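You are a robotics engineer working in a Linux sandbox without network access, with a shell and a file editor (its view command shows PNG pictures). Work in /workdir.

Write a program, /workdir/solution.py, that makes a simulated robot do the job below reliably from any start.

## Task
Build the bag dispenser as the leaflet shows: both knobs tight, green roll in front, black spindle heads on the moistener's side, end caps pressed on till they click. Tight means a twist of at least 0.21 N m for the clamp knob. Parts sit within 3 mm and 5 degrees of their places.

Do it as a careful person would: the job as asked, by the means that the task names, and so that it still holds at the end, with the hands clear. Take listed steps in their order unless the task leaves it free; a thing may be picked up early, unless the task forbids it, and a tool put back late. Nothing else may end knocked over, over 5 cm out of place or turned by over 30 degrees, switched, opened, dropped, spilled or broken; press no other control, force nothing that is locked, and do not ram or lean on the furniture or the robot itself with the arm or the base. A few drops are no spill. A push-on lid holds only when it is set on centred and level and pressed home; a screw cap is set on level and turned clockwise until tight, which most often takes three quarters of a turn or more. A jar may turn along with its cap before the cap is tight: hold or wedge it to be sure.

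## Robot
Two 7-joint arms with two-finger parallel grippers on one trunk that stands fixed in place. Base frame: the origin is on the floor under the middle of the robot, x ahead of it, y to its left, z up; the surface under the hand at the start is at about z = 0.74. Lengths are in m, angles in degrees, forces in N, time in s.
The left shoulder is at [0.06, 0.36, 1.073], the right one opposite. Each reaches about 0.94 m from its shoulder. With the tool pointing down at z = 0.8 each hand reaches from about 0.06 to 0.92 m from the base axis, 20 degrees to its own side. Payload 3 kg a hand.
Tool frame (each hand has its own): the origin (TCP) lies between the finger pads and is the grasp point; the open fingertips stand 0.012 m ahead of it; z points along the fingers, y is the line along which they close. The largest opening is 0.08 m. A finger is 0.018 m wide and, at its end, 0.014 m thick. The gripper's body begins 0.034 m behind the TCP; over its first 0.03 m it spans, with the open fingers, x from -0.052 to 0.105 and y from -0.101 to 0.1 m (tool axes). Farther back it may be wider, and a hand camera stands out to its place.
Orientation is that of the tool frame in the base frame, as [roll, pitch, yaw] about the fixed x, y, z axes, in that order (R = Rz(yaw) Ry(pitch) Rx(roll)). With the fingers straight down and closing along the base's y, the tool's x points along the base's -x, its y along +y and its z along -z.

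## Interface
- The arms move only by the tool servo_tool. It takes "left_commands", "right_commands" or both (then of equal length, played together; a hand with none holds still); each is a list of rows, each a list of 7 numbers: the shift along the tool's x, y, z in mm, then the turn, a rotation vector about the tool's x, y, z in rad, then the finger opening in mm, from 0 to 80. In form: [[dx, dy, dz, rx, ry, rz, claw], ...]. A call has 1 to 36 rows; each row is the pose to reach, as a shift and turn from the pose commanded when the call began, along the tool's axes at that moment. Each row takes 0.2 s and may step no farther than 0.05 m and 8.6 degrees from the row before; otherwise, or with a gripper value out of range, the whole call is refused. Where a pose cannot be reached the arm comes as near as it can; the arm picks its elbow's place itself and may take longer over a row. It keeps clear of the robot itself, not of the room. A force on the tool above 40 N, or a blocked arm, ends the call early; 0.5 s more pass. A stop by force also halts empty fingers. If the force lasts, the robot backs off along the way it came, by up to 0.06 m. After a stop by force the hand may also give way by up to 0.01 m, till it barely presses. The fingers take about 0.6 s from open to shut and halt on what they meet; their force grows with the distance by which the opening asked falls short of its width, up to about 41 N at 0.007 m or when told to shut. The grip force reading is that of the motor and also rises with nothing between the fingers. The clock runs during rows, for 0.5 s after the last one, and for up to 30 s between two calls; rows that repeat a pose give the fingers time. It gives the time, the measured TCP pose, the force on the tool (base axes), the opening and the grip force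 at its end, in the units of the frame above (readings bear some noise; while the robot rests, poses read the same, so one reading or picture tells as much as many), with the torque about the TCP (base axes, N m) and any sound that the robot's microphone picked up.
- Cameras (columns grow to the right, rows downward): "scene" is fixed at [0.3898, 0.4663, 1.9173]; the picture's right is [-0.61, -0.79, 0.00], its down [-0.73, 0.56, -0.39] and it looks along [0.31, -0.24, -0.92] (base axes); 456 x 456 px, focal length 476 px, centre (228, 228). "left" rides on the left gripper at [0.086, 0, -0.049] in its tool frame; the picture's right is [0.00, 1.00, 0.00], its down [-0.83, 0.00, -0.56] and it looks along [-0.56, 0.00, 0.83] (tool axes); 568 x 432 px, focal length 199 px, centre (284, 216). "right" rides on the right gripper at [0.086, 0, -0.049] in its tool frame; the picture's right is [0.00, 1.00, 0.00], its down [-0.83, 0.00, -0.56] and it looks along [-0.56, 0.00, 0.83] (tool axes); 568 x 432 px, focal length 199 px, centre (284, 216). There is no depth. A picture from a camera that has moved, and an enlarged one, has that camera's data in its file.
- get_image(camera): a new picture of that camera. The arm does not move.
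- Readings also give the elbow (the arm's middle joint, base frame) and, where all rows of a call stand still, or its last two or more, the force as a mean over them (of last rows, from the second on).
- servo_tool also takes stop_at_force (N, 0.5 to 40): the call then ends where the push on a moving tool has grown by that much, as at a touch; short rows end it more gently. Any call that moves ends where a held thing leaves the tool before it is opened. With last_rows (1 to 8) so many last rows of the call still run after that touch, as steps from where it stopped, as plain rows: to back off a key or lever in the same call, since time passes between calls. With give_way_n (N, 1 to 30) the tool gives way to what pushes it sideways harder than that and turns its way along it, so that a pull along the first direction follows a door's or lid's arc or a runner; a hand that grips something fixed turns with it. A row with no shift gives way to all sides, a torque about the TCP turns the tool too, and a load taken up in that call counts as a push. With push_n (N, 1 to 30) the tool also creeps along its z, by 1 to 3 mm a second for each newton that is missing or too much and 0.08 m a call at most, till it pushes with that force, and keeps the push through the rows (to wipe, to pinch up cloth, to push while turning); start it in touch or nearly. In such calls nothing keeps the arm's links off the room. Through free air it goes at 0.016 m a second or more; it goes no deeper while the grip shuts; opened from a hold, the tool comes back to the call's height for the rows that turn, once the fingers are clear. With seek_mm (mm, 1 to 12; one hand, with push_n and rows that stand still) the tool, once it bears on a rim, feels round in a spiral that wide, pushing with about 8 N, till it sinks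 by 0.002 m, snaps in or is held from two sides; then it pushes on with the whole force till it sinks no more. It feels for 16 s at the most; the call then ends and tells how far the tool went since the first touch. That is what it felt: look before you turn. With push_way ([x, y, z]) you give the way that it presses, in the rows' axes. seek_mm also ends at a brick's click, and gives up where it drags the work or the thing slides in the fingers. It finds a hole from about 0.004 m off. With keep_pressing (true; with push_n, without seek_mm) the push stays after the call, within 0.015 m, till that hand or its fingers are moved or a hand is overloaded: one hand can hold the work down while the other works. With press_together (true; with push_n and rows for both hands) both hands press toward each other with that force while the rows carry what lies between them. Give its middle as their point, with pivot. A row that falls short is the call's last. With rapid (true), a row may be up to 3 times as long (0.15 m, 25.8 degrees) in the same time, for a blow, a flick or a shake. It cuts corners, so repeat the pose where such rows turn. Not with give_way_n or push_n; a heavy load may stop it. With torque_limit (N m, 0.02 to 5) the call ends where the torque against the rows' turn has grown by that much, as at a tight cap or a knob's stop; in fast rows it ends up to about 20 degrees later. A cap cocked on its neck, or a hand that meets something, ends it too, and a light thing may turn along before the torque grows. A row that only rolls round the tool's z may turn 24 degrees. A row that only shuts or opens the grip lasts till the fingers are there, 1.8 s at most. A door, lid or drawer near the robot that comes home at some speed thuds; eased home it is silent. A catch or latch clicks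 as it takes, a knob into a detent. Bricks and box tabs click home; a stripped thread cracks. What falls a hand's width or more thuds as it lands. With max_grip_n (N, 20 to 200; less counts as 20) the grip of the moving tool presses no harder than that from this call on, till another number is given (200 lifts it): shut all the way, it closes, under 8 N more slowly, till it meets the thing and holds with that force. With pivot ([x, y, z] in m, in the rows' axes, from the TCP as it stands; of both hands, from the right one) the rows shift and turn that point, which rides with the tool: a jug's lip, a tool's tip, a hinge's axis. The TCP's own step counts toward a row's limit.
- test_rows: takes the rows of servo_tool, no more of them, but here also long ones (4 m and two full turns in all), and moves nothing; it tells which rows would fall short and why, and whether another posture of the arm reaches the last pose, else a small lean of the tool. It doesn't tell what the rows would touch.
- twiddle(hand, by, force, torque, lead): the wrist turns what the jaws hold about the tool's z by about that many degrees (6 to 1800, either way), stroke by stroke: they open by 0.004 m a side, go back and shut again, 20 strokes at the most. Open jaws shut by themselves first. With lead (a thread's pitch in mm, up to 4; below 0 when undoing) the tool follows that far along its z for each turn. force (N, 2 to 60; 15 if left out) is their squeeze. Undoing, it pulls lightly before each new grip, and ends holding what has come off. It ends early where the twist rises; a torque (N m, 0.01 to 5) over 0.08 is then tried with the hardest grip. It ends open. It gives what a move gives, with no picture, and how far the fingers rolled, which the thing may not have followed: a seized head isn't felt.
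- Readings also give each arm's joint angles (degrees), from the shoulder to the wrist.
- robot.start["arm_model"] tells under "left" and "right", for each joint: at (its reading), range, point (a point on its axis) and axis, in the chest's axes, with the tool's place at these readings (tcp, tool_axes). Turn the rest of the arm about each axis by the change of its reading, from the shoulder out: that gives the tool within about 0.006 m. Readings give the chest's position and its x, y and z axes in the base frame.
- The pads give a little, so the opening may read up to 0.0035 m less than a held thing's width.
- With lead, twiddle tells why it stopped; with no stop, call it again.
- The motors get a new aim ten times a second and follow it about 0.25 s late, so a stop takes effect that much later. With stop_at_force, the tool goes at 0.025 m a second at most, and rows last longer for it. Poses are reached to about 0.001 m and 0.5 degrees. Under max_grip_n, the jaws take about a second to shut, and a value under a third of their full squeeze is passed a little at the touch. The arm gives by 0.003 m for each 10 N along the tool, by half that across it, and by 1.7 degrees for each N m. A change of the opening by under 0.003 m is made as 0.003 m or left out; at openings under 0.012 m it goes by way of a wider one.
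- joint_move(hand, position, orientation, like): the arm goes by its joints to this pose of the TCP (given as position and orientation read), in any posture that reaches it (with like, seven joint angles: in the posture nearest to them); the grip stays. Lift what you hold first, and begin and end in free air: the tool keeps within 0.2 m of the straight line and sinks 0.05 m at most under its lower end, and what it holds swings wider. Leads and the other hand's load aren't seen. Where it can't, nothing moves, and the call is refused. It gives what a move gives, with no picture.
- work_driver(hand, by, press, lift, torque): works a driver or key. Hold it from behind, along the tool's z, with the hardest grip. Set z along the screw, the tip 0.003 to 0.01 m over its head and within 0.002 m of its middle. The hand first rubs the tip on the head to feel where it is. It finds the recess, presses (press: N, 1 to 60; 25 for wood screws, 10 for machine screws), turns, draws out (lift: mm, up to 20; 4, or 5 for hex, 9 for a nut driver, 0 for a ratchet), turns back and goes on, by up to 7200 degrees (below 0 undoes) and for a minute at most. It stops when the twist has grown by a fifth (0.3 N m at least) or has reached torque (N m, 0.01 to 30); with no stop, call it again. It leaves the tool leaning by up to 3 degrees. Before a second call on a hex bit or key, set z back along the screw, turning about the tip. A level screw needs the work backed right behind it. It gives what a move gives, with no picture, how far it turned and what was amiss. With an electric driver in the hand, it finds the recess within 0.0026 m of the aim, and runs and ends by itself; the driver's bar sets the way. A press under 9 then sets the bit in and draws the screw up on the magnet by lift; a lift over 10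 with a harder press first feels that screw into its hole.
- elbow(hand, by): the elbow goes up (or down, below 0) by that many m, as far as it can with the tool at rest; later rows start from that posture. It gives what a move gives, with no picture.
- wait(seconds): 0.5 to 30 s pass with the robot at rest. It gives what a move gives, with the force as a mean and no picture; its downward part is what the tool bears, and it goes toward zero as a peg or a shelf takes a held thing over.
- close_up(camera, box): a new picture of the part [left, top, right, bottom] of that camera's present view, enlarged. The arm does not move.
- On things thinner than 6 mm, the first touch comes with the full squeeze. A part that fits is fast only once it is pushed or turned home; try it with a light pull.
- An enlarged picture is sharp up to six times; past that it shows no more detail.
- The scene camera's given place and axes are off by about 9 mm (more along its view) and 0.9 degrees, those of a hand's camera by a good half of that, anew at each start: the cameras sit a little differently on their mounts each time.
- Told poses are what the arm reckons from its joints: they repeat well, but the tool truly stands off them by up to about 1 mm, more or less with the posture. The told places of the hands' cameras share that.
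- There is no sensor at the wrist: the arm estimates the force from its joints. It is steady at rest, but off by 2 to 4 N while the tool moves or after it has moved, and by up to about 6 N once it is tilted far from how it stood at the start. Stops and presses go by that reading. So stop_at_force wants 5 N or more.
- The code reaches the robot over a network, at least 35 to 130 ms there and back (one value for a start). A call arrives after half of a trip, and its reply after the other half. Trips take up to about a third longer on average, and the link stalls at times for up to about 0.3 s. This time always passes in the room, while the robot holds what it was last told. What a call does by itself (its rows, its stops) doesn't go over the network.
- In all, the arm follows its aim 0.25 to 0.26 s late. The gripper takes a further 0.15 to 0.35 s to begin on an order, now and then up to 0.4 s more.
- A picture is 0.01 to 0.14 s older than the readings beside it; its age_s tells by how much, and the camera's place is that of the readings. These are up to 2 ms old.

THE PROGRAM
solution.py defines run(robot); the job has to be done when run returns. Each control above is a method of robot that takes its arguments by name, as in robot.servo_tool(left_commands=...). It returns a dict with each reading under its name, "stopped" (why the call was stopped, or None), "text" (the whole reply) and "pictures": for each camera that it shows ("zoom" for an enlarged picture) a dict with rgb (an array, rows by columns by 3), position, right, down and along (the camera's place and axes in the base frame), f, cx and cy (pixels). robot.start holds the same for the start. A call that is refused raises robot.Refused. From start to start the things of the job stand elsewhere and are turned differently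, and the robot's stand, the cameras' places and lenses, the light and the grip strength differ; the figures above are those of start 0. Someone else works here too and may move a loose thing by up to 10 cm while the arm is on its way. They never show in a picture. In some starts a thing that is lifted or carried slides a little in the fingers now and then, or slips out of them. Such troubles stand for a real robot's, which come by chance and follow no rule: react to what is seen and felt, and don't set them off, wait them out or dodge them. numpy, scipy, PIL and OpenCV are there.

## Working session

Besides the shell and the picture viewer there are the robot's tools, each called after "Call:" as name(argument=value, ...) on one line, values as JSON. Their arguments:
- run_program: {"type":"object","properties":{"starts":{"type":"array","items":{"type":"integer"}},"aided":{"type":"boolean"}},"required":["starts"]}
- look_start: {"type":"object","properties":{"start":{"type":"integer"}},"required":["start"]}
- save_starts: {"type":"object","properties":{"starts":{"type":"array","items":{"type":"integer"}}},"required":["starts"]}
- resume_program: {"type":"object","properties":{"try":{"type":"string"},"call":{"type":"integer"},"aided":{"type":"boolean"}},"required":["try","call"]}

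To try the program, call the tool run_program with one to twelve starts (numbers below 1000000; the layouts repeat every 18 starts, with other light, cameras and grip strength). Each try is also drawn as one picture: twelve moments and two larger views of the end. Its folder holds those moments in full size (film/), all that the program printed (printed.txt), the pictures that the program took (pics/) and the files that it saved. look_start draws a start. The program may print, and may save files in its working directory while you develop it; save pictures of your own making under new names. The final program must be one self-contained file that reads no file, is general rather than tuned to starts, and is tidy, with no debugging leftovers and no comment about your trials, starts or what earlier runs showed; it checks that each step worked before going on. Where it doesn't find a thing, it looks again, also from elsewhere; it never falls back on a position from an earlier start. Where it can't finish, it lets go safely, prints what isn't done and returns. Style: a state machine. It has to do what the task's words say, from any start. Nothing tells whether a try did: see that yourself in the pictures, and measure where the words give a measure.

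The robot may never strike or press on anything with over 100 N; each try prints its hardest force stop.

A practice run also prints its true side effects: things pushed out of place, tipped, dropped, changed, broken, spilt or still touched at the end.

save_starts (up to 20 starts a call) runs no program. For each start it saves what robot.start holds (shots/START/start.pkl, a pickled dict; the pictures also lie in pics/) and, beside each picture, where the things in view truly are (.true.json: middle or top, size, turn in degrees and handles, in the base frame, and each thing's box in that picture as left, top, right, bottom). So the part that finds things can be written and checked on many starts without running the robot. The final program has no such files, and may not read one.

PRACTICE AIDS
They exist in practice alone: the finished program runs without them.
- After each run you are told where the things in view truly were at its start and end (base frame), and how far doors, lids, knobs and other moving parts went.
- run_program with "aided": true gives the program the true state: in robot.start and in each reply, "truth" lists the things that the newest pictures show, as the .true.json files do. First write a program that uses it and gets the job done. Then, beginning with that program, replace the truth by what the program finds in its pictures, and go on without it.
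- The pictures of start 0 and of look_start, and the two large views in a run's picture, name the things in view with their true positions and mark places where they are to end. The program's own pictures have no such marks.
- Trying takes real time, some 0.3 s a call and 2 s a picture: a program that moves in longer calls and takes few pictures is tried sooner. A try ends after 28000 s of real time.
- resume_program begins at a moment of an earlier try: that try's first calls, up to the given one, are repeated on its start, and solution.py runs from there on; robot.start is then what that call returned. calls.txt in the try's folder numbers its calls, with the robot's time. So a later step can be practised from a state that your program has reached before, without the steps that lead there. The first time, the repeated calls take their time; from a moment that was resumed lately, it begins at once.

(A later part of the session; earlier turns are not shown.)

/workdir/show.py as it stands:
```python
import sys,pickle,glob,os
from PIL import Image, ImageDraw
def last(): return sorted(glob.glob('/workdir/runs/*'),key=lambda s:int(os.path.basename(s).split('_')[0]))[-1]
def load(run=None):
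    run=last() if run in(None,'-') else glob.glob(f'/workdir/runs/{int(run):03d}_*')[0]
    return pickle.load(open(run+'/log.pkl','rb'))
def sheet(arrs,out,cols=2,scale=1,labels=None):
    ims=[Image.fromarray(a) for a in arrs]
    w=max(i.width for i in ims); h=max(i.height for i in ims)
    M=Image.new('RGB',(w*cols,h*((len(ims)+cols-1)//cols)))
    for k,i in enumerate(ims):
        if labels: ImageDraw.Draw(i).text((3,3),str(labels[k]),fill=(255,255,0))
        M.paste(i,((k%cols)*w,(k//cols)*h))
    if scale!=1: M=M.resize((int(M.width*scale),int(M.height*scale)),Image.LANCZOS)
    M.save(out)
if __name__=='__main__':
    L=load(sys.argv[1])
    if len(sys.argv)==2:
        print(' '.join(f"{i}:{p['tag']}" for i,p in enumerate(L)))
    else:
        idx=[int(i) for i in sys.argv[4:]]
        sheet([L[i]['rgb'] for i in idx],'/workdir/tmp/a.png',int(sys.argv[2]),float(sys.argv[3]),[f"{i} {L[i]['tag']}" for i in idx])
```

```bash
cd /workdir; cat src/d_arm.py src/e_world.py
```

```text
# ---------------------------------------------------------------- arms

DOWN = np.diag([-1.0, 1.0, -1.0])
MOUNT = frame((0.086, 0, -0.0492), Rotation.from_euler("ZYX", [90, 0, -34.22], degrees=True).as_matrix())
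WRIST_BACK, WRIST_ASIDE, STRETCH, HALF_TURN = 0.207, 0.088, 0.712, 154.0


class Trouble(Exception):
    """A step has not worked out."""


class Lost(Trouble):
    def __init__(self, part):
        super().__init__(f"the {part.kind.name} is not where it was thought to be")
        self.part = part


def posture(position, turn, lean=(0, 0, 0)):
    """A tool pose: pointing down, turned about the vertical, then leant by a rotation vector in degrees."""
    return frame(position, Rotation.from_rotvec(np.radians(lean)).as_matrix() @ rot(Z, turn) @ DOWN)


def lean_of(pose):
    return unit(np.cross(-Z, pose[:3, 2])) * np.degrees(np.arccos(np.clip(-pose[2, 2], -1, 1)))


class Arm:
    def __init__(self, robot, name):
        self.robot, self.name = robot, name
        self.side = 1 if name == "left" else -1
        self.shoulder = np.array([0.06, 0.36 * self.side, 1.073])
        self.other = None
        self.mount, self.table_tone = MOUNT, None
        self.load = self.width = self.pose = None
        self.read(robot.start)
        self.claw = min(self.opening / MM, 80.0)

    def read(self, reply):
        axes = Rotation.from_euler("xyz", reply[self.name + "_orientation"], degrees=True).as_matrix()
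        before, self.pose = self.pose, frame(reply[self.name + "_position"], axes)
        self.opening = reply[self.name + "_gripper_width"]
        self.force = np.array(reply[self.name + "_contact_force"])
        self.torque = np.array(reply[self.name + "_torque"])
        if self.load:
            self.load.move_to(self.pose @ inv(before) @ self.load.pose)

    def call(self, control, **arguments):
        try:
            reply = getattr(self.robot, control)(**arguments)
        except self.robot.Refused as refusal:
            raise Trouble(f"{control} was refused: {refusal}") from refusal
        self.read(reply)
        self.other.read(reply)
        return reply

    def hand(self, opening=None):
        return draw_hand(round((self.opening if opening is None else opening) / MM), True)

    def middle_turn(self, pose):
        return heading(pose[:3, 3] - self.shoulder) - 45 * self.side

    def turn_of(self, pose):
        """The tool's turn about the vertical, counted so that it does not jump within the wrist's range."""
        upright = Rotation.from_rotvec(-np.radians(lean_of(pose))).as_matrix() @ pose[:3, :3]
        return self.middle_turn(pose) + wrap(heading(-upright[:, 0]) - self.middle_turn(pose))

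    def strain(self, pose):
        """How near a pose is to the limits of the arm; it is in reach below 1."""
        fingers = pose[:3, 2]
        flange = pose[:3, 3] - WRIST_BACK * fingers - self.shoulder
        wrist = flange - WRIST_ASIDE * unit(flange - (flange @ fingers) * fingers)
        return max(1 + (np.linalg.norm(wrist) - STRETCH) / 0.04,
                   1 + (abs(self.turn_of(pose) - self.middle_turn(pose)) - HALF_TURN) / 30, 0)

    def between(self, start, goal, step=0.03, swing=6.5):
        """Poses from start to goal that begin and end gently and turn the way that the wrist can."""
        first, last = (np.r_[pose[:3, 3], self.turn_of(pose), lean_of(pose)] for pose in (start, goal))
        change = last - first
        needed = max(np.linalg.norm(change[:3]) / step, np.linalg.norm(change[3:]) / swing)
        speeds = np.ones(int(needed) + 2)
        speeds[[0, -1]] = 0.5
        rows = first + np.cumsum(speeds)[:, None] / speeds.sum() * change
        return [posture(row[:3], row[3], row[4:]) for row in rows]

    def rows(self, poses, origin):
        twists = [untwist(inv(origin) @ pose) for pose in poses]
        return [[*(values[:3] / MM).tolist(), *values[3:].tolist(), float(self.claw)] for values in twists]

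    def play(self, poses, origin=None, **options):
        """Runs through poses, counted from where the hand is or was last told to be; gives the last reply."""
        origin = self.pose if origin is None else origin
        while True:
            angles = [gap(origin, pose)[1] for pose in poses[:36]]
            count = next((k for k, angle in enumerate(angles) if angle > 165), len(angles))
            reply = self.call("servo_tool", **{self.name + "_commands": self.rows(poses[:count], origin)}, **options)
            origin, poses = poses[count - 1], poses[count:]
            if reply["stopped"] or not poses:
                return reply

    def move(self, *goals, step=0.03):
        """Goes through free air."""
        corners = (self.pose, *goals)
        reply = self.play([pose for a, b in zip(corners, goals) for pose in self.between(a, b, step)])
        distance, angle = gap(self.pose, goals[-1])
        if reply["stopped"] or distance > 0.006 or angle > 3:
            raise Trouble(f"the {self.name} hand did not get there: {reply['stopped'] or 'out of reach'}")

    def settle(self, goal, within=0.25 * MM):
        """Takes out what a move has left over."""
        for _ in range(3):
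            distance, angle = gap(self.pose, goal)
            if distance < within and angle < 0.2:
                break
            self.move(goal)

    def feel(self, shift, force, step=1.5 * MM):
        """Goes straight on slowly and stops at a touch; gives the reply."""
        count = int(np.linalg.norm(shift) / step) + 1
        return self.play([shifted(self.pose, shift * (k + 1) / count) for k in range(count)], stop_at_force=force)

    def set_claw(self, claw):
        self.claw = float(np.clip(claw, 0, 80))
        return self.play([self.pose] * 3)

    def look(self, centre=None, radius=0.0):
        """A whole picture, or an enlarged one that holds a ball about a point."""
        if centre is None:
            return View(self, self.robot.get_image(camera=self.name)["pictures"][self.name])
        local = apply(inv(self.pose @ self.mount), centre)
        half_size = np.array([284.0, 216.0])
        scale = 199 / max(local[2], 0.02)
        half = half_size * np.clip(scale * radius / half_size[1], 1 / 6, 1)
        middle = np.clip(half_size + scale * local[:2], half, 2 * half_size - half)
        box = [*(middle - half).tolist(), *(middle + half).tolist()]
        return View(self, self.robot.close_up(camera=self.name, box=box)["pictures"]["zoom"])


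# ---------------------------------------------------------------- the table and what stands on it

STOCK = ((BASE, 1), (LEAFLET, 1), (CHEEK, 2), (RED_ROLL, 1), (GREEN_ROLL, 1), (FULL_BLOCK, 1),
         (MOISTENER, 1), (SPINDLE, 2), (REST, 1), (KNOB, 2), (CAP, 2))
SURVEY = ((0.66, 0.46, 0), (0.74, 0.38, 140), (0.72, 0.20, 20), (0.66, 0.06, 75))
SURVEY_MIDDLE, SURVEY_HEIGHT = 0.1, 0.98
SURE = 0.3


class World:
    """What is known of the things on the table, and how the hands get about between them."""

    def __init__(self, robot):
        self.left, self.right = self.arms = [Arm(robot, name) for name in HANDS]
        self.left.other, self.right.other = self.right, self.left
        self.things = []
        self.base = self.top = None

    def all_of(self, kind):
        return [thing for thing in self.things if thing.kind is kind]

    def loose(self, kind):
        return [thing for thing in self.all_of(kind) if thing not in self.base.riders]

    def tour(self, shift=0.0):
        """Pictures of the whole table from both hands."""
        views = []
        for arm in (self.right, self.left):
            self.park(arm.other)
            for x, aside, turn in SURVEY:
                place = (x - shift, SURVEY_MIDDLE + arm.side * (aside + shift), SURVEY_HEIGHT)
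                self.travel(arm, posture(place, -turn * arm.side))
                views.append(arm.look())
        return views

    def take_stock(self, views):
        """Finds every thing and the true places of the cameras; gives the kinds that were not all found."""
        for arm in self.arms:
            arm.table_tone = table_tone([view for view in views if view.arm is arm])
        fit(Overview(views).find(BASE, 1, []), views, [], (8, 6, 5, 4, 3, 2, 2), arms=self.arms)
        overview = Overview(views)
        self.top, self.things = overview.top, []
        for kind, count in STOCK:
            self.things += overview.find(kind, count, self.things)
        missing = [kind for kind, count in STOCK if len(self.all_of(kind)) < count]
        if not missing:
            parts = [thing for thing in self.things if thing.kind is not LEAFLET]
            fit(parts, views, self.things, (3, 2, 1.5, 1.5), arms=self.arms)
            self.base = self.all_of(BASE)[0]
            self.unpack(self.all_of(FULL_BLOCK)[0])
        return missing

    def unpack(self, full):
        block = Part(BLOCK, full.pose)
        block.riders = [Part(kind, full.pose @ drawn(0, side * SLOT, SLOT_FLOOR)) for kind, side in ((NOTICE, 1), (TONGUE, -1))]
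        self.things = [thing for thing in self.things if thing is not full] + [block] + block.riders

    def distance(self, shape, pose, skip=()):
        """How far a shape at a pose keeps from every thing, up to FAR."""
        middle = apply(pose, (shape.bounds.low + shape.bounds.high) / 2)
        return min([clearance(shape, pose, thing.shape, thing.pose) for thing in self.things if thing not in skip
                    and np.linalg.norm(thing.middle - middle) < shape.radius + thing.shape.radius + FAR], default=FAR)

    def room(self, arm, tool, opening, skip=()):
        """How far a hand at a pose keeps from the things and the table."""
        hand = arm.hand(opening)
        return min(self.distance(hand, tool, skip), apply(tool, hand.cloud)[:, 2].min() - TABLE + 2 * MM)

    def room_laden(self, arm, tool):
        room = self.room(arm, tool, max(arm.opening, arm.claw * MM), [arm.load])
        if arm.load:
            pose = tool @ inv(arm.pose) @ arm.load.pose
            height = apply(pose, arm.load.shape.cloud)[:, 2].min() - TABLE
            room = min(room, height, self.distance(arm.load.shape, pose, [arm.load]))
        return room

    def travel(self, arm, goal, claw=None):
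        """Takes a hand and its load to a pose, as high over the things between as it has to be."""
        arm.claw = arm.claw if claw is None else min(claw, 80.0)
        ends = arm.pose, goal
        wanted = [min(0.012, self.room_laden(arm, end) - 1 * MM) for end in ends]
        for height in max(end[2, 3] for end in ends) + np.arange(0, 0.2, 0.02):
            up, over = (shifted(end, (height - end[2, 3]) * Z) for end in ends)
            crossing = arm.between(up, over, 0.015, 6)
            needs = [min(0.012, *(room + np.linalg.norm(pose[:3, 3] - end[:3, 3]) / 4 for room, end in zip(wanted, ends)))
                     for pose in crossing]
            if all(self.room_laden(arm, pose) >= need for pose, need in zip(crossing, needs)):
                break
        arm.move(*[pose for pose, end in ((up, arm.pose), (over, goal)) if gap(pose, end)[0] > 2 * MM], goal)

    def park(self, arm):
        goal = posture((0.48, 0.52 * arm.side, 1.03), 0)
        if gap(arm.pose, goal)[0] > 0.02:
            self.travel(arm, goal)

    def visit(self, arm, goal, claw=None):
        """Travels, once the other hand is out of the way."""
        nearest = min(arm.side * (pose[1, 3] - arm.other.pose[1, 3]) for pose in (arm.pose, goal))
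        if nearest < 0.36 and not arm.other.load:
            self.park(arm.other)
        self.travel(arm, goal, claw)

    def measure(self, arm, part, spreads=ROUGH[2:] + FINE[2:], play=ON_TABLE):
        """Looks closely at a part from where the hand is; tells whether it is there.

        An end cap looks much alike from all sides, so it is tried in every direction that it may have.
        """
        before, view = part.pose, arm.look(part.middle, 1.1 * part.shape.radius + 0.008)
        trials = []
        for turn in range(0, 360, 360 if part.kind is not CAP else 180 if part.holder else 30):
            part.move_to(before @ drawn(0, 0, 0, turn))
            fit([part], [view], self.things, spreads, play)
            trials.append((part.support, part.pose))
        part.support, pose = max(trials, key=lambda trial: trial[0])
        part.move_to(pose if part.support >= SURE else before)
        if len(trials) > 1: log('   trials', np.array([t[0] for t in trials]), np.array([heading(t[1][:3, 0]) for t in trials]).round())  # DEV
        return part.support >= SURE
```

```bash
cd /workdir; cat src/f_handling.py src/g_base.py
```

```text
# ---------------------------------------------------------------- picking and placing

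Grip = collections.namedtuple("Grip", "pose width spare cost")
Plan = collections.namedtuple("Plan", "arm grip pick place")
HOVER = 0.065


def grips(points, closing, width, spare, tilts=(0, 12, -12, 25, -25, 40, -40)):
    """Grips from above on points of a drawing, the first point being the best, with the camera on either side."""
    found = []
    for (rank, point), sign, tilt in itertools.product(enumerate(points), (1, -1), tilts):
        fingers = rot(closing, tilt) @ -Z
        axes = np.column_stack([np.cross(sign * closing, fingers), sign * closing, fingers])
        found.append(Grip(frame(np.array(point) * MM, axes), width * MM, spare * MM, 0.4 * rank))
    return found


ROLL_GRIPS = [grip._replace(spare=spare * MM, cost=grip.cost + cost) for spare, cost in ((14, 0), (6, 0.2))
              for grip in grips([(0, 0, 5), (-14, 0, 5), (14, 0, 5)], Y, 51.6, 0, (0, 12, -12))]
GRIPS = {
    CHEEK: grips([(0, 0, 75), (0, 20, 75), (0, -20, 75), (0, 40, 75), (0, -40, 75)], X, 5, 28),
    KNOB: grips([(0, 0, 30)], Y, 29.5, 16),
    SPINDLE: grips([(-13, 0, 6)], Y, 23.5, 14),
    RED_ROLL: ROLL_GRIPS,
    GREEN_ROLL: ROLL_GRIPS,
    CAP: grips([(-2, 0, 5)], Y, 22.4, 16),
    NOTICE: grips([(0, 0, 65)], Y, 5, 18),
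    TONGUE: grips([(0, 0, 27.5)], Y, 4.6, 18),
    MOISTENER: grips([(0, 0, 23)], Y, 40, 14),
}
ROUND_ABOUT = {KNOB: Z, MOISTENER: Z, SPINDLE: X, CAP: X, RED_ROLL: X, GREEN_ROLL: X}
REVERSIBLE = (RED_ROLL, GREEN_ROLL, TONGUE)


def alike(kind, pose):
    """The poses in which a part looks and works the same."""
    axis, turns = ROUND_ABOUT.get(kind), [np.eye(3)]
    if axis is not None:
        upright = np.degrees(np.arctan2(-pose[2, 1], pose[2, 2])) if axis is X else 0.0
        turns = [rot(axis, upright + angle) for angle in range(0, 360, 15)]
    if kind in REVERSIBLE:
        turns += [turn @ rot(Z, 180) for turn in turns]
    return [pose @ frame(axes=turn) for turn in turns]


class Handler(World):
    """Takes parts up, carries them and puts them down."""

    def ranked(self, arm, tools, extras=itertools.repeat(0.0)):
        """The tool poses that are in reach, cheapest first."""
        found = []
        for tool, extra in zip(tools, extras):
            if tool[2, 2] < -0.6:
                strain = arm.strain(tool)
                if strain < 1:
                    found.append((extra + np.linalg.norm(lean_of(tool)) / 35 + strain + abs(arm.turn_of(tool) - arm.middle_turn(tool)) / 500, tool))
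        return sorted(found, key=lambda option: option[0])

    def first_clear(self, arm, options, opening, skip=(), least=1.5 * MM):
        """The cheapest option that the hand can come down to."""
        best = np.inf, None
        for cost, tool in options:
            if cost >= best[0]:
                break
            room = min(self.room(arm, tool @ drawn(0, 0, -back), opening, skip) for back in (0, 15, 35))
            cost += 60 * max(0.0, 0.005 - room)
            if room > least and cost < best[0]:
                best = cost, tool
        return best

    def picks(self, arm, part, grip):
        tools = [pose @ grip.pose for pose in alike(part.kind, part.pose)]
        if part.kind is not CHEEK:
            return self.ranked(arm, tools)
        swings = (0, 10, -10, 20, -20, 30, -30, 38, -38)
        return self.ranked(arm, [tools[0] @ frame(axes=rot(grip.pose[:3, :3].T @ Y, swing)) for swing in swings],
                           [abs(swing) / 40 for swing in swings])

    def yielding(self, part):
        """A roll next to a roll makes way for a finger that comes down between them."""
        rolls = self.loose(RED_ROLL) + self.loose(GREEN_ROLL)
        return [roll for roll in rolls if roll is not part] if part in rolls else []

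    def choose(self, part, target, arms=None, options=None, needs=lambda tool: True):
        """The best hand and grip with which a part can be taken from where it is and put at a target."""
        drafts = []
        for arm, grip in itertools.product(arms or self.arms, options or GRIPS[part.kind]):
            picks = self.picks(arm, part, grip)
            places = picks and self.ranked(arm, filter(needs, [pose @ grip.pose for pose in alike(part.kind, target)]))
            if places:
                drafts.append((grip.cost + picks[0][0] + places[0][0], arm, grip, picks, places))
        best, yielding = (np.inf, None), self.yielding(part)
        for bound, arm, grip, picks, places in sorted(drafts, key=lambda draft: draft[0]):
            if bound < best[0]:
                cost_there, place = self.first_clear(arm, places, grip.width + 0.004, [part], 0.5 * MM)
                if cost_there == np.inf:
                    continue
                cost_here, pick = self.first_clear(arm, picks, grip.width + grip.spare)
                if pick is None and yielding and grip.spare < 0.01:
                    cost_here, pick = self.first_clear(arm, [(cost + 2, tool) for cost, tool in picks], grip.width + grip.spare, yielding)
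                if grip.cost + cost_here + cost_there < best[0]:
                    best = grip.cost + cost_here + cost_there, Plan(arm, grip, pick, place)
        return best[1]

    def take(self, part, target, **wishes):
        """Takes up a part so that it can go to a target, after a last look from above; gives the plan, if there is one."""
        for _ in range(3):
            plan, before = self.choose(part, target, **wishes), part.pose
            if not plan:
                return None
            log('take', part.kind.name, plan.arm.name, P(plan.pick), P(plan.place))  # DEV
            self.visit(plan.arm, plan.pick @ drawn(0, 0, -HOVER / MM), (plan.grip.width + plan.grip.spare) / MM)
            if not self.measure(plan.arm, part):
                break
            distance, angle = gap(before, part.pose)
            if distance < 0.008 and angle < 10:
                self.grasp(part, plan.arm, plan.grip, part.pose @ inv(before) @ plan.pick)
                return plan
        raise Lost(part)

    def grasp(self, part, arm, grip, tool):
        arm.move(tool @ drawn(0, 0, -35), tool, step=0.015)
        arm.settle(tool, 0.6 * MM)
        arm.set_claw(0)
        if not -0.005 < arm.opening - grip.width < 0.003:
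            raise Lost(part)
        for carrier in self.things:
            carrier.riders = [rider for rider in carrier.riders if rider is not part]
        arm.load, part.holder, arm.width = part, arm, arm.opening
        if part.kind is CHEEK:
            part.pose = arm.pose @ inv(grip.pose)
        sunk = max(0.0, TABLE - apply(part.pose, part.shape.cloud)[:, 2].min())
        arm.move(shifted(arm.pose, (0.035 + sunk) * Z), step=0.01)
        self.check_load(arm, ROUGH[1:] + FINE[2:])

    def check_load(self, arm, spreads=ROUGH[3:] + FINE[2:]):
        """Measures how a part sits in the fingers."""
        if arm.opening < arm.width - 2.5 * MM or not self.measure(arm, arm.load, spreads):
            raise Lost(arm.load)

    def release(self, arm, spare=0.005):
        """Opens a little and draws the hand back."""
        arm.set_claw((arm.opening + 2 * MM + spare) / MM)
        if arm.load:
            arm.load.holder, arm.load = None, None
        arm.move(arm.pose @ drawn(0, 0, -HOVER / MM), step=0.015)

    def tool_for(self, arm, target, like):
        """The tool pose nearest to a given one that puts the load at a target."""
        tools = [pose @ inv(arm.load.pose) @ arm.pose for pose in alike(arm.load.kind, target)]
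        return min(tools, key=lambda tool: gap(tool, like)[1])

    def free_spots(self, part, pose, keep_off=()):
        """Places on the table for a part, nearest first, away from all else and from the base's way."""
        here = pose[:2, 3]
        places = [np.array([x, y]) for x in np.arange(self.top.front + 0.05, 0.9, 0.025) for y in np.arange(-0.4, 0.56, 0.025)]
        for place in sorted(places, key=lambda place: np.linalg.norm(place - here)):
            spot = shifted(pose, np.r_[place - here, 0])
            if (apply(spot, part.shape.cloud)[:, 0].min() > self.top.front + 0.025 and self.distance(part.shape, spot, [part]) >= FAR
                    and all(clearance(part.shape, spot, self.base.shape, way) >= FAR for way in keep_off)):
                yield spot

    def put_down(self, arm, spot, like):
        tool = self.tool_for(arm, spot, like)
        self.visit(arm, shifted(tool, 0.025 * Z))
        self.check_load(arm)
        tool = self.tool_for(arm, spot, like)
        arm.move(shifted(tool, 0.005 * Z), step=0.01)
        arm.feel(-0.006 * Z, 7)
        part = arm.load
        self.release(arm, 0.012)
        part.pose = spot
        if not self.measure(arm, part):
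            raise Lost(part)

    def shift_to(self, part, spots):
        """Carries a part to the first of some spots that a hand can bring it to."""
        for spot in spots:
            plan = self.take(part, spot)
            if plan:
                return self.put_down(plan.arm, spot, plan.place)
        raise Trouble(f"there is no place to which a hand can bring the {part.kind.name}")

    def relay(self, part, target, wishes):
        """Puts a part down at a place from where it can be brought to a target as wished."""
        def leads_on(spot):
            lies, part.pose = part.pose, spot
            plan, part.pose = self.choose(part, target, **wishes), lies
            return plan

        turned = frame(np.r_[target[:2, 3], part.pose[2, 3]], target[:3, :3])
        self.shift_to(part, filter(leads_on, itertools.islice(self.free_spots(part, turned), 0, 90, 3)))

    def set_aside(self, part, keep_off):
        self.shift_to(part, itertools.islice(self.free_spots(part, part.pose, keep_off), 0, 40, 2))


# ---------------------------------------------------------------- turning the base to face the robot

FACING, STEP_TURN, STEP_LENGTH, AXLE = -90.0, 5.0, 0.015, 0.145
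BEST_PLACE = np.array([0.665, 0.04])
FIXTURES = (LEAFLET, REST, BLOCK, NOTICE, TONGUE, SPINDLE)
Step = collections.namedtuple("Step", "x y turns stud move")


class Route:
    """A way for the base to a place where both hands can work on it with its front toward the robot.

    A hand lifts one stud a little; the base then trails on its far edge like a cart on its axle.
    """

    def __init__(self, world):
        self.world, self.yaw = world, heading(world.base.pose[:3, 0])
        others = [thing for thing in world.things if thing is not world.base]
        self.fixed = footprints([thing for thing in others if thing.kind in FIXTURES])
        self.movable = footprints([thing for thing in others if thing.kind not in FIXTURES])
        self.plate = np.stack(np.meshgrid(np.linspace(-0.142, 0.142, 21), np.linspace(-0.088, 0.088, 13), [0]), -1).reshape(-1, 3)
        self.offsets = functools.cache(self.offsets)

    def offsets(self, turns):
        cells = np.round(self.plate @ rot(Z, self.yaw + turns * STEP_TURN).T / CELL).astype(int)
        return cells[:, 0] * self.fixed.shape[1] + cells[:, 1]

    def pose(self, step):
        return flat(step.x, step.y, self.yaw + step.turns * STEP_TURN)

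    def rooms(self, step):
        row, column = round((step.x - AREA[0][0]) / CELL), round((step.y - AREA[0][1]) / CELL)
        cells = self.offsets(step.turns) + row * self.fixed.shape[1] + column
        return self.fixed.take(cells, mode="clip").min(), self.movable.take(cells, mode="clip").min()

    def askew(self, step):
        return abs(wrap(self.yaw + step.turns * STEP_TURN - FACING))

    def will_do(self, step, slack=0.0):
        """Facing the robot, well on the table, and with its back within the left hand's reach."""
        return (self.askew(step) < 3 + 300 * slack and step.x > self.world.top.front + 0.095 - slack and step.y < 0.14 + slack
                and math.hypot(step.x + 0.012, 0.36 - step.y) < 0.775 + slack)

    def inset(self, step):
        """How far the studs, pins and ring keep from the table's edge, on which they can catch."""
        yaw = math.radians(self.yaw + step.turns * STEP_TURN)
        cos, sin = math.cos(yaw), math.sin(yaw)
        nearest = min(-STUD * abs(cos) - 4, -83 * abs(cos) - 24 * abs(sin) - 3, RING[0] * cos - RING[1] * sin - 24.5)
        return step.x + nearest * MM - self.world.top.front

    def following(self, step):
        yaw = math.radians(self.yaw + step.turns * STEP_TURN)
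        for stud, move in itertools.product((1, -1), ((1, 0), (-1, 0), (0, 1), (0, -1))):
            ahead = STEP_LENGTH * move[0] - stud * AXLE
            axle = step.x + ahead * math.cos(yaw), step.y + ahead * math.sin(yaw)
            after = yaw + math.radians(STEP_TURN) * move[1]
            cos, sin = stud * math.cos(after), stud * math.sin(after)
            x, y = axle[0] + AXLE * cos, axle[1] + AXLE * sin
            on_table = min(x - 0.035, axle[0] - 0.088 * abs(sin) - 0.006) > self.world.top.front and abs(y) < 0.3
            if on_table and math.hypot(x + STUD * MM * cos - 0.06, abs(y + STUD * MM * sin) - 0.36) < 0.78:
                yield Step(x, y, step.turns + move[1], stud, move)

    def plan(self, stud=0):
        """The steps from where the base is; none if it may stay. Loose parts may lie in their way."""
        start = Step(*self.world.base.pose[:2, 3], 0, stud, None)
        if self.will_do(start, 0.006):
            return []
        margins = np.minimum(0.012, np.array(self.rooms(start)) - CELL / 2)
        queue, seen, order = [(0.0, 0, 0.0, (start,), False)], set(), itertools.count(1)
        while queue:
            _, _, cost, steps, arrived = heapq.heappop(queue)
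            last = steps[-1]
            key = round(last.x / 0.008), round(last.y / 0.008), last.turns, last.stud
            if arrived:
                return list(steps[1:])
            if key in seen or abs(last.turns) * STEP_TURN > 280:
                continue
            seen.add(key)
            if self.will_do(last):
                total = cost + 3 * math.hypot(last.x - BEST_PLACE[0], 0.6 * (last.y - BEST_PLACE[1]))
                heapq.heappush(queue, (total, next(order), total, steps, True))
            for step in self.following(last):
                fixed, movable = self.rooms(step)
                if fixed >= margins[0]:
                    tightness = 1 + 100 * max(0.0, 0.03 - min(fixed, movable)) + 0.5 * (self.inset(step) < 0.008)
                    total = (cost + (0.022 if step.move[1] else 0.015) * tightness + 0.12 * (movable < margins[1])
                             + 0.4 * (step.stud != last.stud) + 0.08 * (step.move != last.move))
                    heapq.heappush(queue, (total + 0.008 * self.askew(step), next(order), total, steps + (step,), False))
        raise Trouble("there is no way to turn the base toward the robot")

    def in_the_way(self, steps):
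        base = self.world.base
        return [thing for thing in self.world.things if thing is not base and thing.kind not in FIXTURES
                and min(clearance(base.shape, self.pose(step), thing.shape, thing.pose) for step in steps)
                < min(0.006, clearance(base.shape, base.pose, thing.shape, thing.pose) - 3 * MM)]


class Hauler(Handler):
    stud = 0

    def stud_tool(self, pose, stud, angle, height=26):
        """The tool on a stud of the base, turned by an angle against the base."""
        return posture(apply(pose, np.array([stud * STUD, 0, height]) * MM), heading(pose[:3, 0]) + angle)

    def steps_followed(self, arm, angle, route, leg):
        """The leading steps through which one grip on a stud can go."""
        tool = self.stud_tool(self.base.pose, leg[0].stud, angle)
        if arm.strain(tool) > 1 or self.room(arm, tool, 0.024, [self.base]) < 0.006:
            return []
        for count, step in enumerate(leg):
            before, tool = tool, self.stud_tool(route.pose(step), step.stud, angle)
            if (arm.strain(tool) > 1 or abs(arm.turn_of(tool) - arm.turn_of(before)) > 90
                    or self.room(arm, tool, 0.024, [self.base]) < 0.006):
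                return leg[:count]
        return leg

    def haul(self, route, steps):
        """Takes a stud and leads the base through a run of like steps; gives the number of steps done.

        The stud creeps out along the pads, so the fingers close as nearly as they can along the way it goes.
        """
        stud, move = steps[0].stud, steps[0].move
        run = list(itertools.takewhile(lambda step: (step.stud, step.move) == (stud, move), steps[:7]))
        insets = [route.inset(step) for step in run]
        climbs = min(insets) < 0.025 and insets[-1] >= insets[0]
        options = []
        for arm, angle in itertools.product(self.arms, range(0, 360, 15)):
            skew = abs(wrap(angle - 90 * move[0], 180))
            leg = self.steps_followed(arm, angle, route, run[:3] if climbs or skew > 15 else run)
            distance, turn = gap(arm.pose, self.stud_tool(self.base.pose, stud, angle))
            if leg:
                options.append((skew / 20 + distance * 4 + turn / 100 - len(leg), skew, arm, angle, leg))
        if not options:
            tool = self.stud_tool(self.base.pose, stud, 0)
            self.set_aside(min(self.loose(CHEEK), key=lambda cheek: gap(cheek.pose, tool)[0]), [route.pose(step) for step in steps])
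            return 0
        _, skew, arm, angle, leg = min(options, key=lambda option: option[0])
        self.visit(arm, shifted(self.stud_tool(self.base.pose, stud, angle), 0.04 * Z), 24)
        if not self.measure(arm, self.base):
            raise Lost(self.base)
        tool = self.stud_tool(self.base.pose, stud, angle)
        arm.move(tool, step=0.015)
        arm.set_claw(0)
        if not 0.004 < arm.opening < 0.011:
            raise Lost(self.base)
        tools = [tool] + [self.stud_tool(route.pose(step), stud, angle) for step in leg]
        tools[-1] = shifted(tools[-1], 1.5 * MM * unit(tools[-1][:3, 3] - tools[-2][:3, 3]))
        corners = [tool] + [shifted(corner, (0.011 if climbs else 0.007) * Z) for corner in tools] + [tools[-1]]
        pace = 0.004 if climbs or skew > 15 else 0.01
        reply = arm.play([pose for a, b in zip(corners, corners[1:]) for pose in arm.between(a, b, pace)], tool)
        log('   haul', len(leg), move, arm.name, angle, skew, arm.force, round(arm.opening*1000,1), P(arm.pose))  # DEV
        self.base.pose = route.pose(leg[-1])
        arm.set_claw(24)
        arm.move(shifted(arm.pose, 0.04 * Z), step=0.015)
        if reply["stopped"] or not self.measure(arm, self.base, (12, 9) + ROUGH):
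            raise Lost(self.base)
        return len(leg)

    def square_base(self):
        """Follows a route for as long as the base keeps to it; tells whether the base is in place."""
        route = Route(self)
        steps = route.plan(self.stud)
        if not steps:
            return True
        blockers = route.in_the_way(steps)
        log('route', len(steps), [b.kind.name for b in blockers], P(self.base.pose))  # DEV
        if blockers:
            self.set_aside(blockers[0], [route.pose(step) for step in steps])
        while steps and not blockers:
            count = self.haul(route, steps)
            if not count:
                break
            distance, askew = gap(self.base.pose, route.pose(steps[count - 1]))
            self.stud, steps = steps[0].stud, steps[count:]
            if distance > 0.007 or askew > 2.5:
                break
        return False
```

```bash
cd /workdir; cat src/h_build.py; cat dev/hooks.py dev/m_x.py dev/m_base.py; cat off.py; ls; ls runs | tail -20
```

```text
# ---------------------------------------------------------------- putting the parts together

AS_SEEN = np.array([0.002, 0.002, 0.001, 0.004, 0.004, 0.015])
ASTRAY = np.array([0.002, 0.002, 0.003, 0.01, 0.01, 0.015])
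KNOB_SEAT, THREAD, PITCH, SWING, TIGHT = BASE_TOP + FOOT_TOP, 7.0, 1.25, 15.0, 0.21
AXIS = BASE_TOP + HOLE[1]


class Assembler(Hauler):
    def sight(self, arm, spot, radius=0.05, part=None):
        """Measures a part or the load against the base, in a whole picture and a close one of a spot on the base."""
        self.base.move_to(flat(*self.base.pose[:2, 3], heading(self.base.pose[:3, 0])))
        views = [arm.look(), arm.look(apply(self.base.pose, np.array(spot) * MM), radius)]
        parts = [self.base] + [other for other in (part or arm.load,) if other]
        before = [part.pose for part in parts]
        fit(parts, views, self.things, ROUGH[2:] + FINE[2:], ASTRAY if part else AS_SEEN)
        log('   sight', *[f'{p.kind.name} {p.support:.2f} {D(inv(b) @ p.pose)}' for p, b in zip(parts, before)])  # DEV
        for part in parts:
            if part.support < SURE:
                raise Lost(part)

    def offset(self, part, place):
        """By how much a part is off its place, along the axes of the base."""
        return (inv(self.base.pose) @ part.pose)[:3, 3] - place[:3, 3]

    def line_up(self, arm, place, like, offset, spot, radius=0.05):
        """Brings the load to an offset from its place on the base; gives the tool pose at the place itself."""
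        for _ in range(3):
            self.sight(arm, spot, radius)
            tool = self.tool_for(arm, self.base.pose @ place, like)
            goal = shifted(tool, self.base.pose[:3, :3] @ offset)
            distance = gap(arm.pose, goal)[0]
            arm.move(goal, step=0.008)
            arm.settle(goal)
            if distance < 1.5 * MM:
                break
        return tool

    def seat(self, arm, place, like, entry, spot, slack=1.2 * MM):
        """Lowers the load into its place on the base, where it begins to engage at a height of entry."""
        self.visit(arm, shifted(self.tool_for(arm, self.base.pose @ place, like), (entry + 0.018) * Z))
        for _ in range(3):
            tool = self.line_up(arm, place, like, (entry + 3 * MM) * Z, spot)
            arm.feel(tool[:3, 3] - arm.pose[:3, 3] - 3 * MM * Z, 8)
            log('   short', (arm.pose[:3, 3] - tool[:3, 3]) / MM)  # DEV
            if arm.pose[2, 3] - tool[2, 3] > slack:
                arm.play([arm.pose] * 4, push_n=10, seek_mm=3, push_way=(-arm.pose[2, :3]).tolist())
                log('   short', (arm.pose[:3, 3] - tool[:3, 3]) / MM)  # DEV
            if arm.pose[2, 3] - tool[2, 3] < slack:
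                return
            arm.move(shifted(tool, (entry + 0.006) * Z), step=0.005)
        raise Trouble(f"the {arm.load.kind.name} does not go into its place")

    def mount(self, part, place):
        part.pose = self.base.pose @ place
        self.base.riders.append(part)

    def fetch(self, kind, place, **wishes):
        """Takes up a loose part of a kind so that it can go to a place on the base."""
        target = self.base.pose @ place
        parts = sorted(self.loose(kind), key=lambda part: gap(part.pose, target)[0])
        for _ in range(2):
            for part in parts:
                plan = self.take(part, target, **wishes)
                if plan:
                    return part, plan
            self.relay(parts[0], target, wishes)
        raise Trouble(f"no hand can bring a {kind.name} to its place")

    def outward(self, side, lean=-90.0, aside=-1.0):
        """A test of whether a tool has its camera toward one end of the base, and leans and stands that way."""
        away, middle = side * self.base.pose[:3, 0], self.base.pose[:3, 3]
        return lambda tool: (unit(tool[:2, 0]) @ away[:2] > 0.9 and abs(tool[2, 1]) < 0.1
                             and -tool[:3, 2] @ away >= math.sin(math.radians(lean)) and (tool[:3, 3] - middle) @ away > aside)

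    def hand_for(self, side):
        return self.right if side > 0 else self.left

    def fit_cheek(self, side):
        place = drawn(side * WALL, 0, BASE_TOP, 90 - 90 * side)
        cheek, plan = self.fetch(CHEEK, place)
        self.seat(plan.arm, place, plan.place, 0.02, (side * 100, 0, 20))
        self.release(plan.arm)
        self.mount(cheek, place)

    def start_knob(self, side):
        arm, place = self.hand_for(side), drawn(side * STUD, 0, KNOB_SEAT + THREAD)
        knob, plan = self.fetch(KNOB, place, arms=[arm], needs=self.outward(side))
        self.seat(arm, place, plan.place, 0.008, (side * STUD, 0, 25), 1.5 * MM)
        self.release(arm)
        self.mount(knob, place)
        return knob

    def over_knob(self, side):
        return self.stud_tool(self.base.pose, side, 90 + 90 * side, 50)

    def wind(self, arm, home):
        """Five short strokes, since the cheek leaves the hand no room for long ones; gives the last one's twist."""
        stroke = [(-SWING, 37), (-SWING, 0), (0, 0), (SWING, 0), (SWING, 0), (SWING, 37), (0, 37)]
        arm.move(home)
        rows = [[0, 0, 0, 0, 0, math.radians(turn), claw] for turn, claw in (5 * stroke)[:-2]]
        stopped = arm.call("servo_tool", **{arm.name + "_commands": rows})["stopped"]
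        gripped, width = arm.torque[2], arm.opening
        arm.set_claw(37)
        if stopped or width < 0.024:
            raise Trouble("a knob cannot be turned")
        return gripped - arm.torque[2]

    def inspect(self, arm, part, place, spot, radius=0.04):
        """Measures by how much a mounted part is off its place, along the axes of the base."""
        self.base.riders.remove(part)
        try:
            self.sight(arm, spot, radius, part)
        finally:
            self.base.riders.append(part)
        return self.offset(part, place)

    def tighten(self, knob, side):
        """Winds a knob down until it is on its seat and holds against the twist, or sinks no more."""
        arm, place, spot = self.hand_for(side), drawn(side * STUD, 0, KNOB_SEAT), (side * STUD, 0, 30)
        self.visit(arm, shifted(self.over_knob(side), 0.03 * Z), 42)
        heights, twists = [self.inspect(arm, knob, place, spot)[2] / MM], []
        while len(twists) < 26:
            for _ in range(int(np.clip(heights[-1] / PITCH * 2.4, 1, 3))):
                twists.append(self.wind(arm, self.over_knob(side)))
            heights.append(self.inspect(arm, knob, place, spot)[2] / MM)
            log('   wound', np.array(heights), np.array(twists))  # DEV
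            holds = len(twists) > 2 and max(twists[-3:]) > TIGHT and np.median(twists[-3:]) > TIGHT / 2
            stalled = len(heights) > 4 and heights[-5] - heights[-1] < 0.6
            if heights[-1] < 0.8 and (holds or stalled):
                knob.pose = self.base.pose @ place
                return arm.move(self.over_knob(side), shifted(self.over_knob(side), 0.06 * Z), step=0.015)
        raise Trouble("a knob does not come tight")

    def hold_roll(self, kind, y):
        arm, place = self.left, drawn(0, y, AXIS + 1)
        _, plan = self.fetch(kind, place, arms=[arm], needs=self.outward(-1, 10, 0.01))
        self.visit(arm, shifted(self.tool_for(arm, self.base.pose @ place, plan.place), 0.075 * Z))
        tool = self.line_up(arm, place, plan.place, 0.066 * Z, (-WALL, y, 80))
        arm.move(tool, step=0.01)
        arm.settle(tool, 0.5 * MM)

    def thread(self, place, like):
        """Pushes the spindle in the right hand through both cheeks, up to a finger's breadth from home.

        Its tip is measured beside the hole, where the plain cheek lies behind it.
        """
        arm, along, y = self.right, self.base.pose[:3, 0], place[1, 3] / MM
        beside = np.array([0.153, math.copysign(0.016, y), 0])
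        self.visit(arm, shifted(self.tool_for(arm, self.base.pose @ place, like), self.base.pose[:3, :3] @ (beside + 0.01 * X)))
        for _ in range(3):
            tool = self.line_up(arm, place, like, beside, (WALL, 1.2 * y, AXIS), 0.035)
            ready = shifted(tool, 0.152 * along)
            arm.move(ready, step=0.008)
            arm.settle(ready)
            for force in (7, 9, 11):
                if not arm.feel(tool[:3, 3] + 0.007 * along - arm.pose[:3, 3], force, 4.5 * MM)["stopped"]:
                    self.sight(arm, (WALL, y, AXIS))
                    log('   spindle', self.offset(arm.load, place) / MM)  # DEV
                    if self.offset(arm.load, place)[0] < 0.012:
                        return
                    break
            arm.move(shifted(ready, 0.005 * along), step=0.008)
        raise Trouble("a spindle does not go through")

    def hang_roll(self, kind, y):
        """The left hand holds a roll between the cheeks while the right hand pushes a spindle through it."""
        left, right = self.arms
        place = drawn(WALL + 2.5, y, AXIS, 180)
        self.hold_roll(kind, y)
        roll = left.load
        spindle, plan = self.fetch(SPINDLE, place, arms=[right], needs=self.outward(1, 10))
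        self.thread(place, plan.place)
        self.release(left)
        self.mount(roll, drawn(0, y, AXIS - 4))
        right.feel(-(self.offset(spindle, place)[0] + 4 * MM) * self.base.pose[:3, 0], 7)
        self.release(right)
        self.mount(spindle, place @ drawn(0, 0, -0.7))
        log('   spindle', self.inspect(right, spindle, place, (WALL, y, AXIS)) / MM)  # DEV


# ================= DEV HOOKS =================
import pickle, os, time as _time
np.set_printoptions(suppress=True, precision=2, linewidth=200)
DEV = dict(world=None, n=0, calls=0, t=0)
KINDS = {k.name: k for k in list(globals().values()) if isinstance(k, Kind) and k is not FULL_BLOCK}
def P(T):
    return f"{np.round(T[:3,3]*1000,1)} {np.round(Rotation.from_matrix(T[:3,:3]).as_euler('xyz',degrees=True),1)}"
def D(T):
    v = untwist(T); return f"{np.round(v[:3]*1000,2)} {np.round(np.degrees(v[3:]),2)}"
def log(*a): print(f"[{DEV['calls']} {DEV['t']:.0f}s v{DEV['n']}]", *a, flush=True)
_look = Arm.look
def look(self, *a, **k):
    v = _look(self, *a, **k); DEV['calls'] += 1
    os.makedirs('v', exist_ok=True); w = DEV['world']
    pickle.dump(dict(rgb=v.rgb, f=v.focal, c=v.centre, tool=v.tool, name=self.name, opening=self.opening, mount=self.mount, tone=self.table_tone,
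                     things=[(t.kind.name, t.pose, t.holder and t.holder.name) for t in w.things] if w else []), open(f"v/{DEV['n']:03d}.pkl", 'wb'))
    v.id = DEV['n']; DEV['n'] += 1
    return v
Arm.look = look
_call = Arm.call
def call(self, control, **k):
    r = _call(self, control, **k); DEV['calls'] += 1; DEV['t'] = r['time_s']
    opts = {a: b for a, b in k.items() if 'commands' not in a}
    if r['stopped'] or r.get('sound') or opts or DEV.get('verbose'):
        log('   ', self.name, control, opts, P(self.pose), 'F', self.force, 'M', self.torque, 'w', round(self.opening*1000,1), r[self.name+'_finger_force'], '|', r['stopped'], {a: b for a, b in r.items() if a not in DEV['keys'] and 'joints allow' not in a and 'stopped in' not in a and 'mean force' not in a})
    return r
Arm.call = call
_winit = World.__init__
def winit(self, robot):
    _winit(self, robot); DEV['world'] = self; DEV['keys'] = set(robot.start) | {'truth'}
World.__init__ = winit
def report(w):
    for t in w.things: print('   ', t.kind.name, np.round(t.middle*1000,1), P(t.pose), round(t.support,2))
    for a in w.arms: print('   ', a.name, D(inv(MOUNT) @ a.mount))
    print('    edge', w.top)
def snap(w, tag):
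    """state for resume_program, keyed by the number of calls made so far"""
    idx = {id(t): k for k, t in enumerate(w.things)}
    st = dict(top=tuple(w.top), things=[(t.kind.name, t.kind is FULL_BLOCK, t.pose, t.holder and t.holder.name, [idx[id(r)] for r in t.riders]) for t in w.things],
              arms=[(a.mount, a.table_tone, a.claw, a.width, a.pose, a.opening) for a in w.arms], calls=DEV['calls'], extra=w.dev_state() if hasattr(w, 'dev_state') else None)
    os.makedirs('s', exist_ok=True); pickle.dump(st, open(f"s/{DEV['calls']}.pkl", 'wb')); log('SNAP', tag)
def restore(w, path):
    st = pickle.load(open(path, 'rb')); w.top = TableTop(*st.get('top', (0.552,-.5,.65))); DEV['calls'] = st['calls']
    w.things = [Part(BLOCK if n == 'plate block' else KINDS[n], p) for n, full, p, h, r in st['things']]
    for t, (n, full, p, h, r) in zip(w.things, st['things']):
        t.riders = [w.things[k] for k in r]
        if h: t.holder = getattr(w, h); t.holder.load = t
    for a, v in zip(w.arms, st['arms']): a.mount, a.table_tone, a.claw, a.width, a.pose, a.opening = v
    w.base = w.all_of(BASE)[0]
    return st['extra']
_ainit = Arm.__init__
def ainit(self, robot, name):
    if name + '_position' not in robot.start:
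        robot.start.update({h + k: v for h in HANDS for k, v in (('_position', [0,0,0]), ('_orientation', [0,0,0]), ('_gripper_width', 0.0), ('_contact_force', [0,0,0]), ('_torque', [0,0,0]))})
    _ainit(self, robot, name)
Arm.__init__ = ainit
_measure = World.measure
def measure(self, arm, part, *a, **k):
    b = part.pose; ok = _measure(self, arm, part, *a, **k)
    log('   measure', arm.name, part.kind.name, 'held' if part.holder else '', round(part.support, 2), D(inv(b) @ part.pose))
    return ok
World.measure = measure
import builtins
_out = open('log.txt', 'w') if __name__ != '__main__' and 'TOP' not in globals() and not os.path.exists('/workdir/tmp/offline.%d' % os.getpid()) and os.getcwd() != '/workdir' else None
def log(*a):
    line = ' '.join(map(str, (f"[{DEV['calls']} {DEV['t']:.0f}s v{DEV['n']}]", *a)))
    print(line, file=_out, flush=True)
def run(robot):
    w = Assembler(robot); restore(w, '/workdir/runs/033_start25/s/388.pkl')
    left, right = w.arms; y = 36
    for c in w.loose(CAP):
        if c.pose[1,0]>0: c.pose=c.pose@drawn(0,0,0,180)
    place = drawn(-75.5, y, AXIS - 0.7); along = w.base.pose[:3, 0]
    back = lambda x: w.base.pose @ posture(np.array([x, y, 58]) * MM, 180)
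    w.visit(right, shifted(back(100), 0.03 * Z), 0)
    w.sight(right, (WALL, y, AXIS))
    right.move(back(100), step=0.01)
    DEV['verbose'] = 1
    right.feel(-0.008 * along, 6); log('back', (inv(w.base.pose) @ right.pose)[:3, 3] / MM)
    DEV['verbose'] = 0
    cap, plan = w.fetch(CAP, place, arms=[left], needs=w.outward(-1))
    w.travel(left, shifted(w.tool_for(left, w.base.pose @ place, plan.place), -0.03 * along))
    tool = w.line_up(left, place, plan.place, -0.02 * X, (-75, y, AXIS), 0.035)
    snap(w, 'cap lined')
    DEV['verbose'] = 1
    r = left.feel(0.022 * along, 7); log('cap', w.offset(cap, place) / MM)
    for k in range(8):
        rows = {a.name + '_commands': a.rows([shifted(a.pose, s * 1 * MM * along)] * 3, a.pose) for a, s in ((left, 1), (right, -1))}
        r = left.call('servo_tool', **rows); log('cap', w.offset(cap, place) / MM, 'R', right.force, (inv(w.base.pose) @ right.pose)[:3, 3] / MM)
        if 'click' in r['text']: log([l for l in r['text'].splitlines() if 'click' in l]); break
    w.sight(left, (-75, y, AXIS), 0.035); log('cap', w.offset(cap, place) / MM)
def run(robot):
    w = Hauler(robot); views = w.tour(); print('missing', w.take_stock(views)); snap(w, 'stock')
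    for k in range(20):
        if w.square_base(): break
    log('base', P(w.base.pose)); snap(w, 'base')
# offline helpers: exec the sources, load logged views
import glob,os,sys,pickle,json,types
exec(''.join(open(f).read() for f in sorted(glob.glob('/workdir/src/*.py'))))
exec(open('/workdir/dev/hooks.py').read())
from show import sheet
TOP=[c for c in list(globals().values()) if isinstance(c,type) and issubclass(c,World)][-1]
def rundir(r):
    if r in(None,'-'):return sorted(glob.glob('/workdir/runs/*'),key=lambda s:int(os.path.basename(s).split('_')[0]))[-1]
    r=str(r).split('.')
    return sorted(glob.glob(f'/workdir/runs/{int(r[0]):03d}_*'+(f'start{r[1]}' if r[1:] else '')))[0]
def fake(start=0):
    rb=types.SimpleNamespace(start=pickle.load(open(f'/workdir/shots/{start}/start.pkl','rb')));return TOP(rb)
def views(r,ids,w=None,restore=True):
    w=w or fake();out=[]
    for i in ids:
        d=pickle.load(open(f'{rundir(r)}/v/{i:03d}.pkl','rb'));a=getattr(w,d['name']);a.pose=d['tool'];a.opening=d['opening']
        if restore:
            a.mount=d['mount'];a.table_tone=d['tone'];w.things=[Part(KINDS[n],p) for n,p,h in d['things']]
            for t,(n,p,h) in zip(w.things,d['things']):t.holder=h and getattr(w,h)
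        v=View(a,dict(rgb=d['rgb'],f=d['f'],cx=d['c'][0]+.5,cy=d['c'][1]+.5));v.id=i;out.append(v)
    return w,out
def draw(v,things,r=10):
    im=v.rgb.copy()
    for t in things:
        p=apply(t.pose,t.shape.seen_from(apply(inv(t.pose),v.camera[:3,3]))[0]);px,_,ok=v.shows(p,things)
        for u in px[ok]:cv2.circle(im,(int(u[0]*16),int(u[1]*16)),r,(255,0,255),-1,cv2.LINE_AA,4)
    return im
def over(vs,things,cols=2,scale=1,out='/workdir/tmp/a.png'):sheet([draw(v,things) for v in vs],out,cols,scale,[v.id for v in vs])
def truth(s):
    T={}
    for c in ['scene','left','right']:
        for t in json.load(open(f'/workdir/shots/{s%18}/pics/000_{c}.true.json'))['things']:T[(t['name'],tuple(t['centre']))]=t
    return list(T.values())
if __name__=='__main__':
    # off.py RUN cols scale [raw] ids..  : logged views with the model as it stood when each was taken
    raw='raw' in sys.argv;ids=[int(a) for a in sys.argv[4:] if a!='raw'];ims=[]
    for i in ids:
        w,(v,)=views(sys.argv[1],[i]);ims.append(v.rgb if raw else draw(v,w.things))
    sheet(ims,'/workdir/tmp/a.png',int(sys.argv[2]),float(sys.argv[3]),ids)
COL=dict(table=(90,60,40),grey=(220,220,220),black=(60,60,160),wood=(200,170,90),green=(0,200,0),blue=(0,200,255),red=(255,0,0),orange=(255,140,0))
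def maskim(v):
    im=np.zeros_like(v.rgb)
    for k,c in COL.items():im[v.masks[k]]=c
    im[~v.past_hand]//=3
    return im
def true_world(s):
    w=fake(s%18);w.top=TableTop(.552,-.5,.65)
    for t in truth(s):
        n,c,y=t['name'],t['centre'],t['yaw'];F=flat(c[0],c[1],y)
        k={'dispenser base':(BASE,drawn(0,0,0)),'dispenser cheek':(CHEEK,drawn(-28.5,0,0)),'clamp knob':(KNOB,drawn(0,0,0)),'roll spindle':(SPINDLE,drawn(0,-63,26,90) if np.cos(np.radians(y))>0 else drawn(0,63,26,-90)),
           'red produce roll':(RED_ROLL,drawn(0,0,25.8,90)),'green produce roll':(GREEN_ROLL,drawn(0,0,25.8,90)),'finger moistener':(MOISTENER,drawn(0,0,0)),'end cap':(CAP,drawn(0,0,11.2,90)),
           'spindle rest':(REST,drawn(0,0,0)),'tongue bar':(FULL_BLOCK,drawn(0,28,0))}.get(n)
        if k:w.things.append(Part(k[0],F@k[1]))
    w.things.append(Part(LEAFLET,flat(.96,-.05,0)@LEAFLET.rests[0][0]))
    w.base=w.all_of(BASE)[0]
    if w.all_of(FULL_BLOCK):w.unpack(w.all_of(FULL_BLOCK)[0])
    return w
build.py
cs.py
dev
devlib.py
exp1.py
exp2.py
exp3.py
exp4.py
exp5.py
g1.py
g2.py
g3.py
geomfit.py
mont.py
off.py
old
pics
pl.py
runs
shots
show.py
solution.py
src
start0
t1.py
t2.py
t3.py
t4.py
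t5.py
t6.py
t7.py
t8.py
tmp
018_start30
018_start31
018_start32
018_start34
019_start25
020_start25
021_start25
022_start25
023_start25
024_start25
025_start25
026_start25
027_start25
028_start25
029_start25
030_start25
031_start25
032_start25
033_start25
034_start25
```

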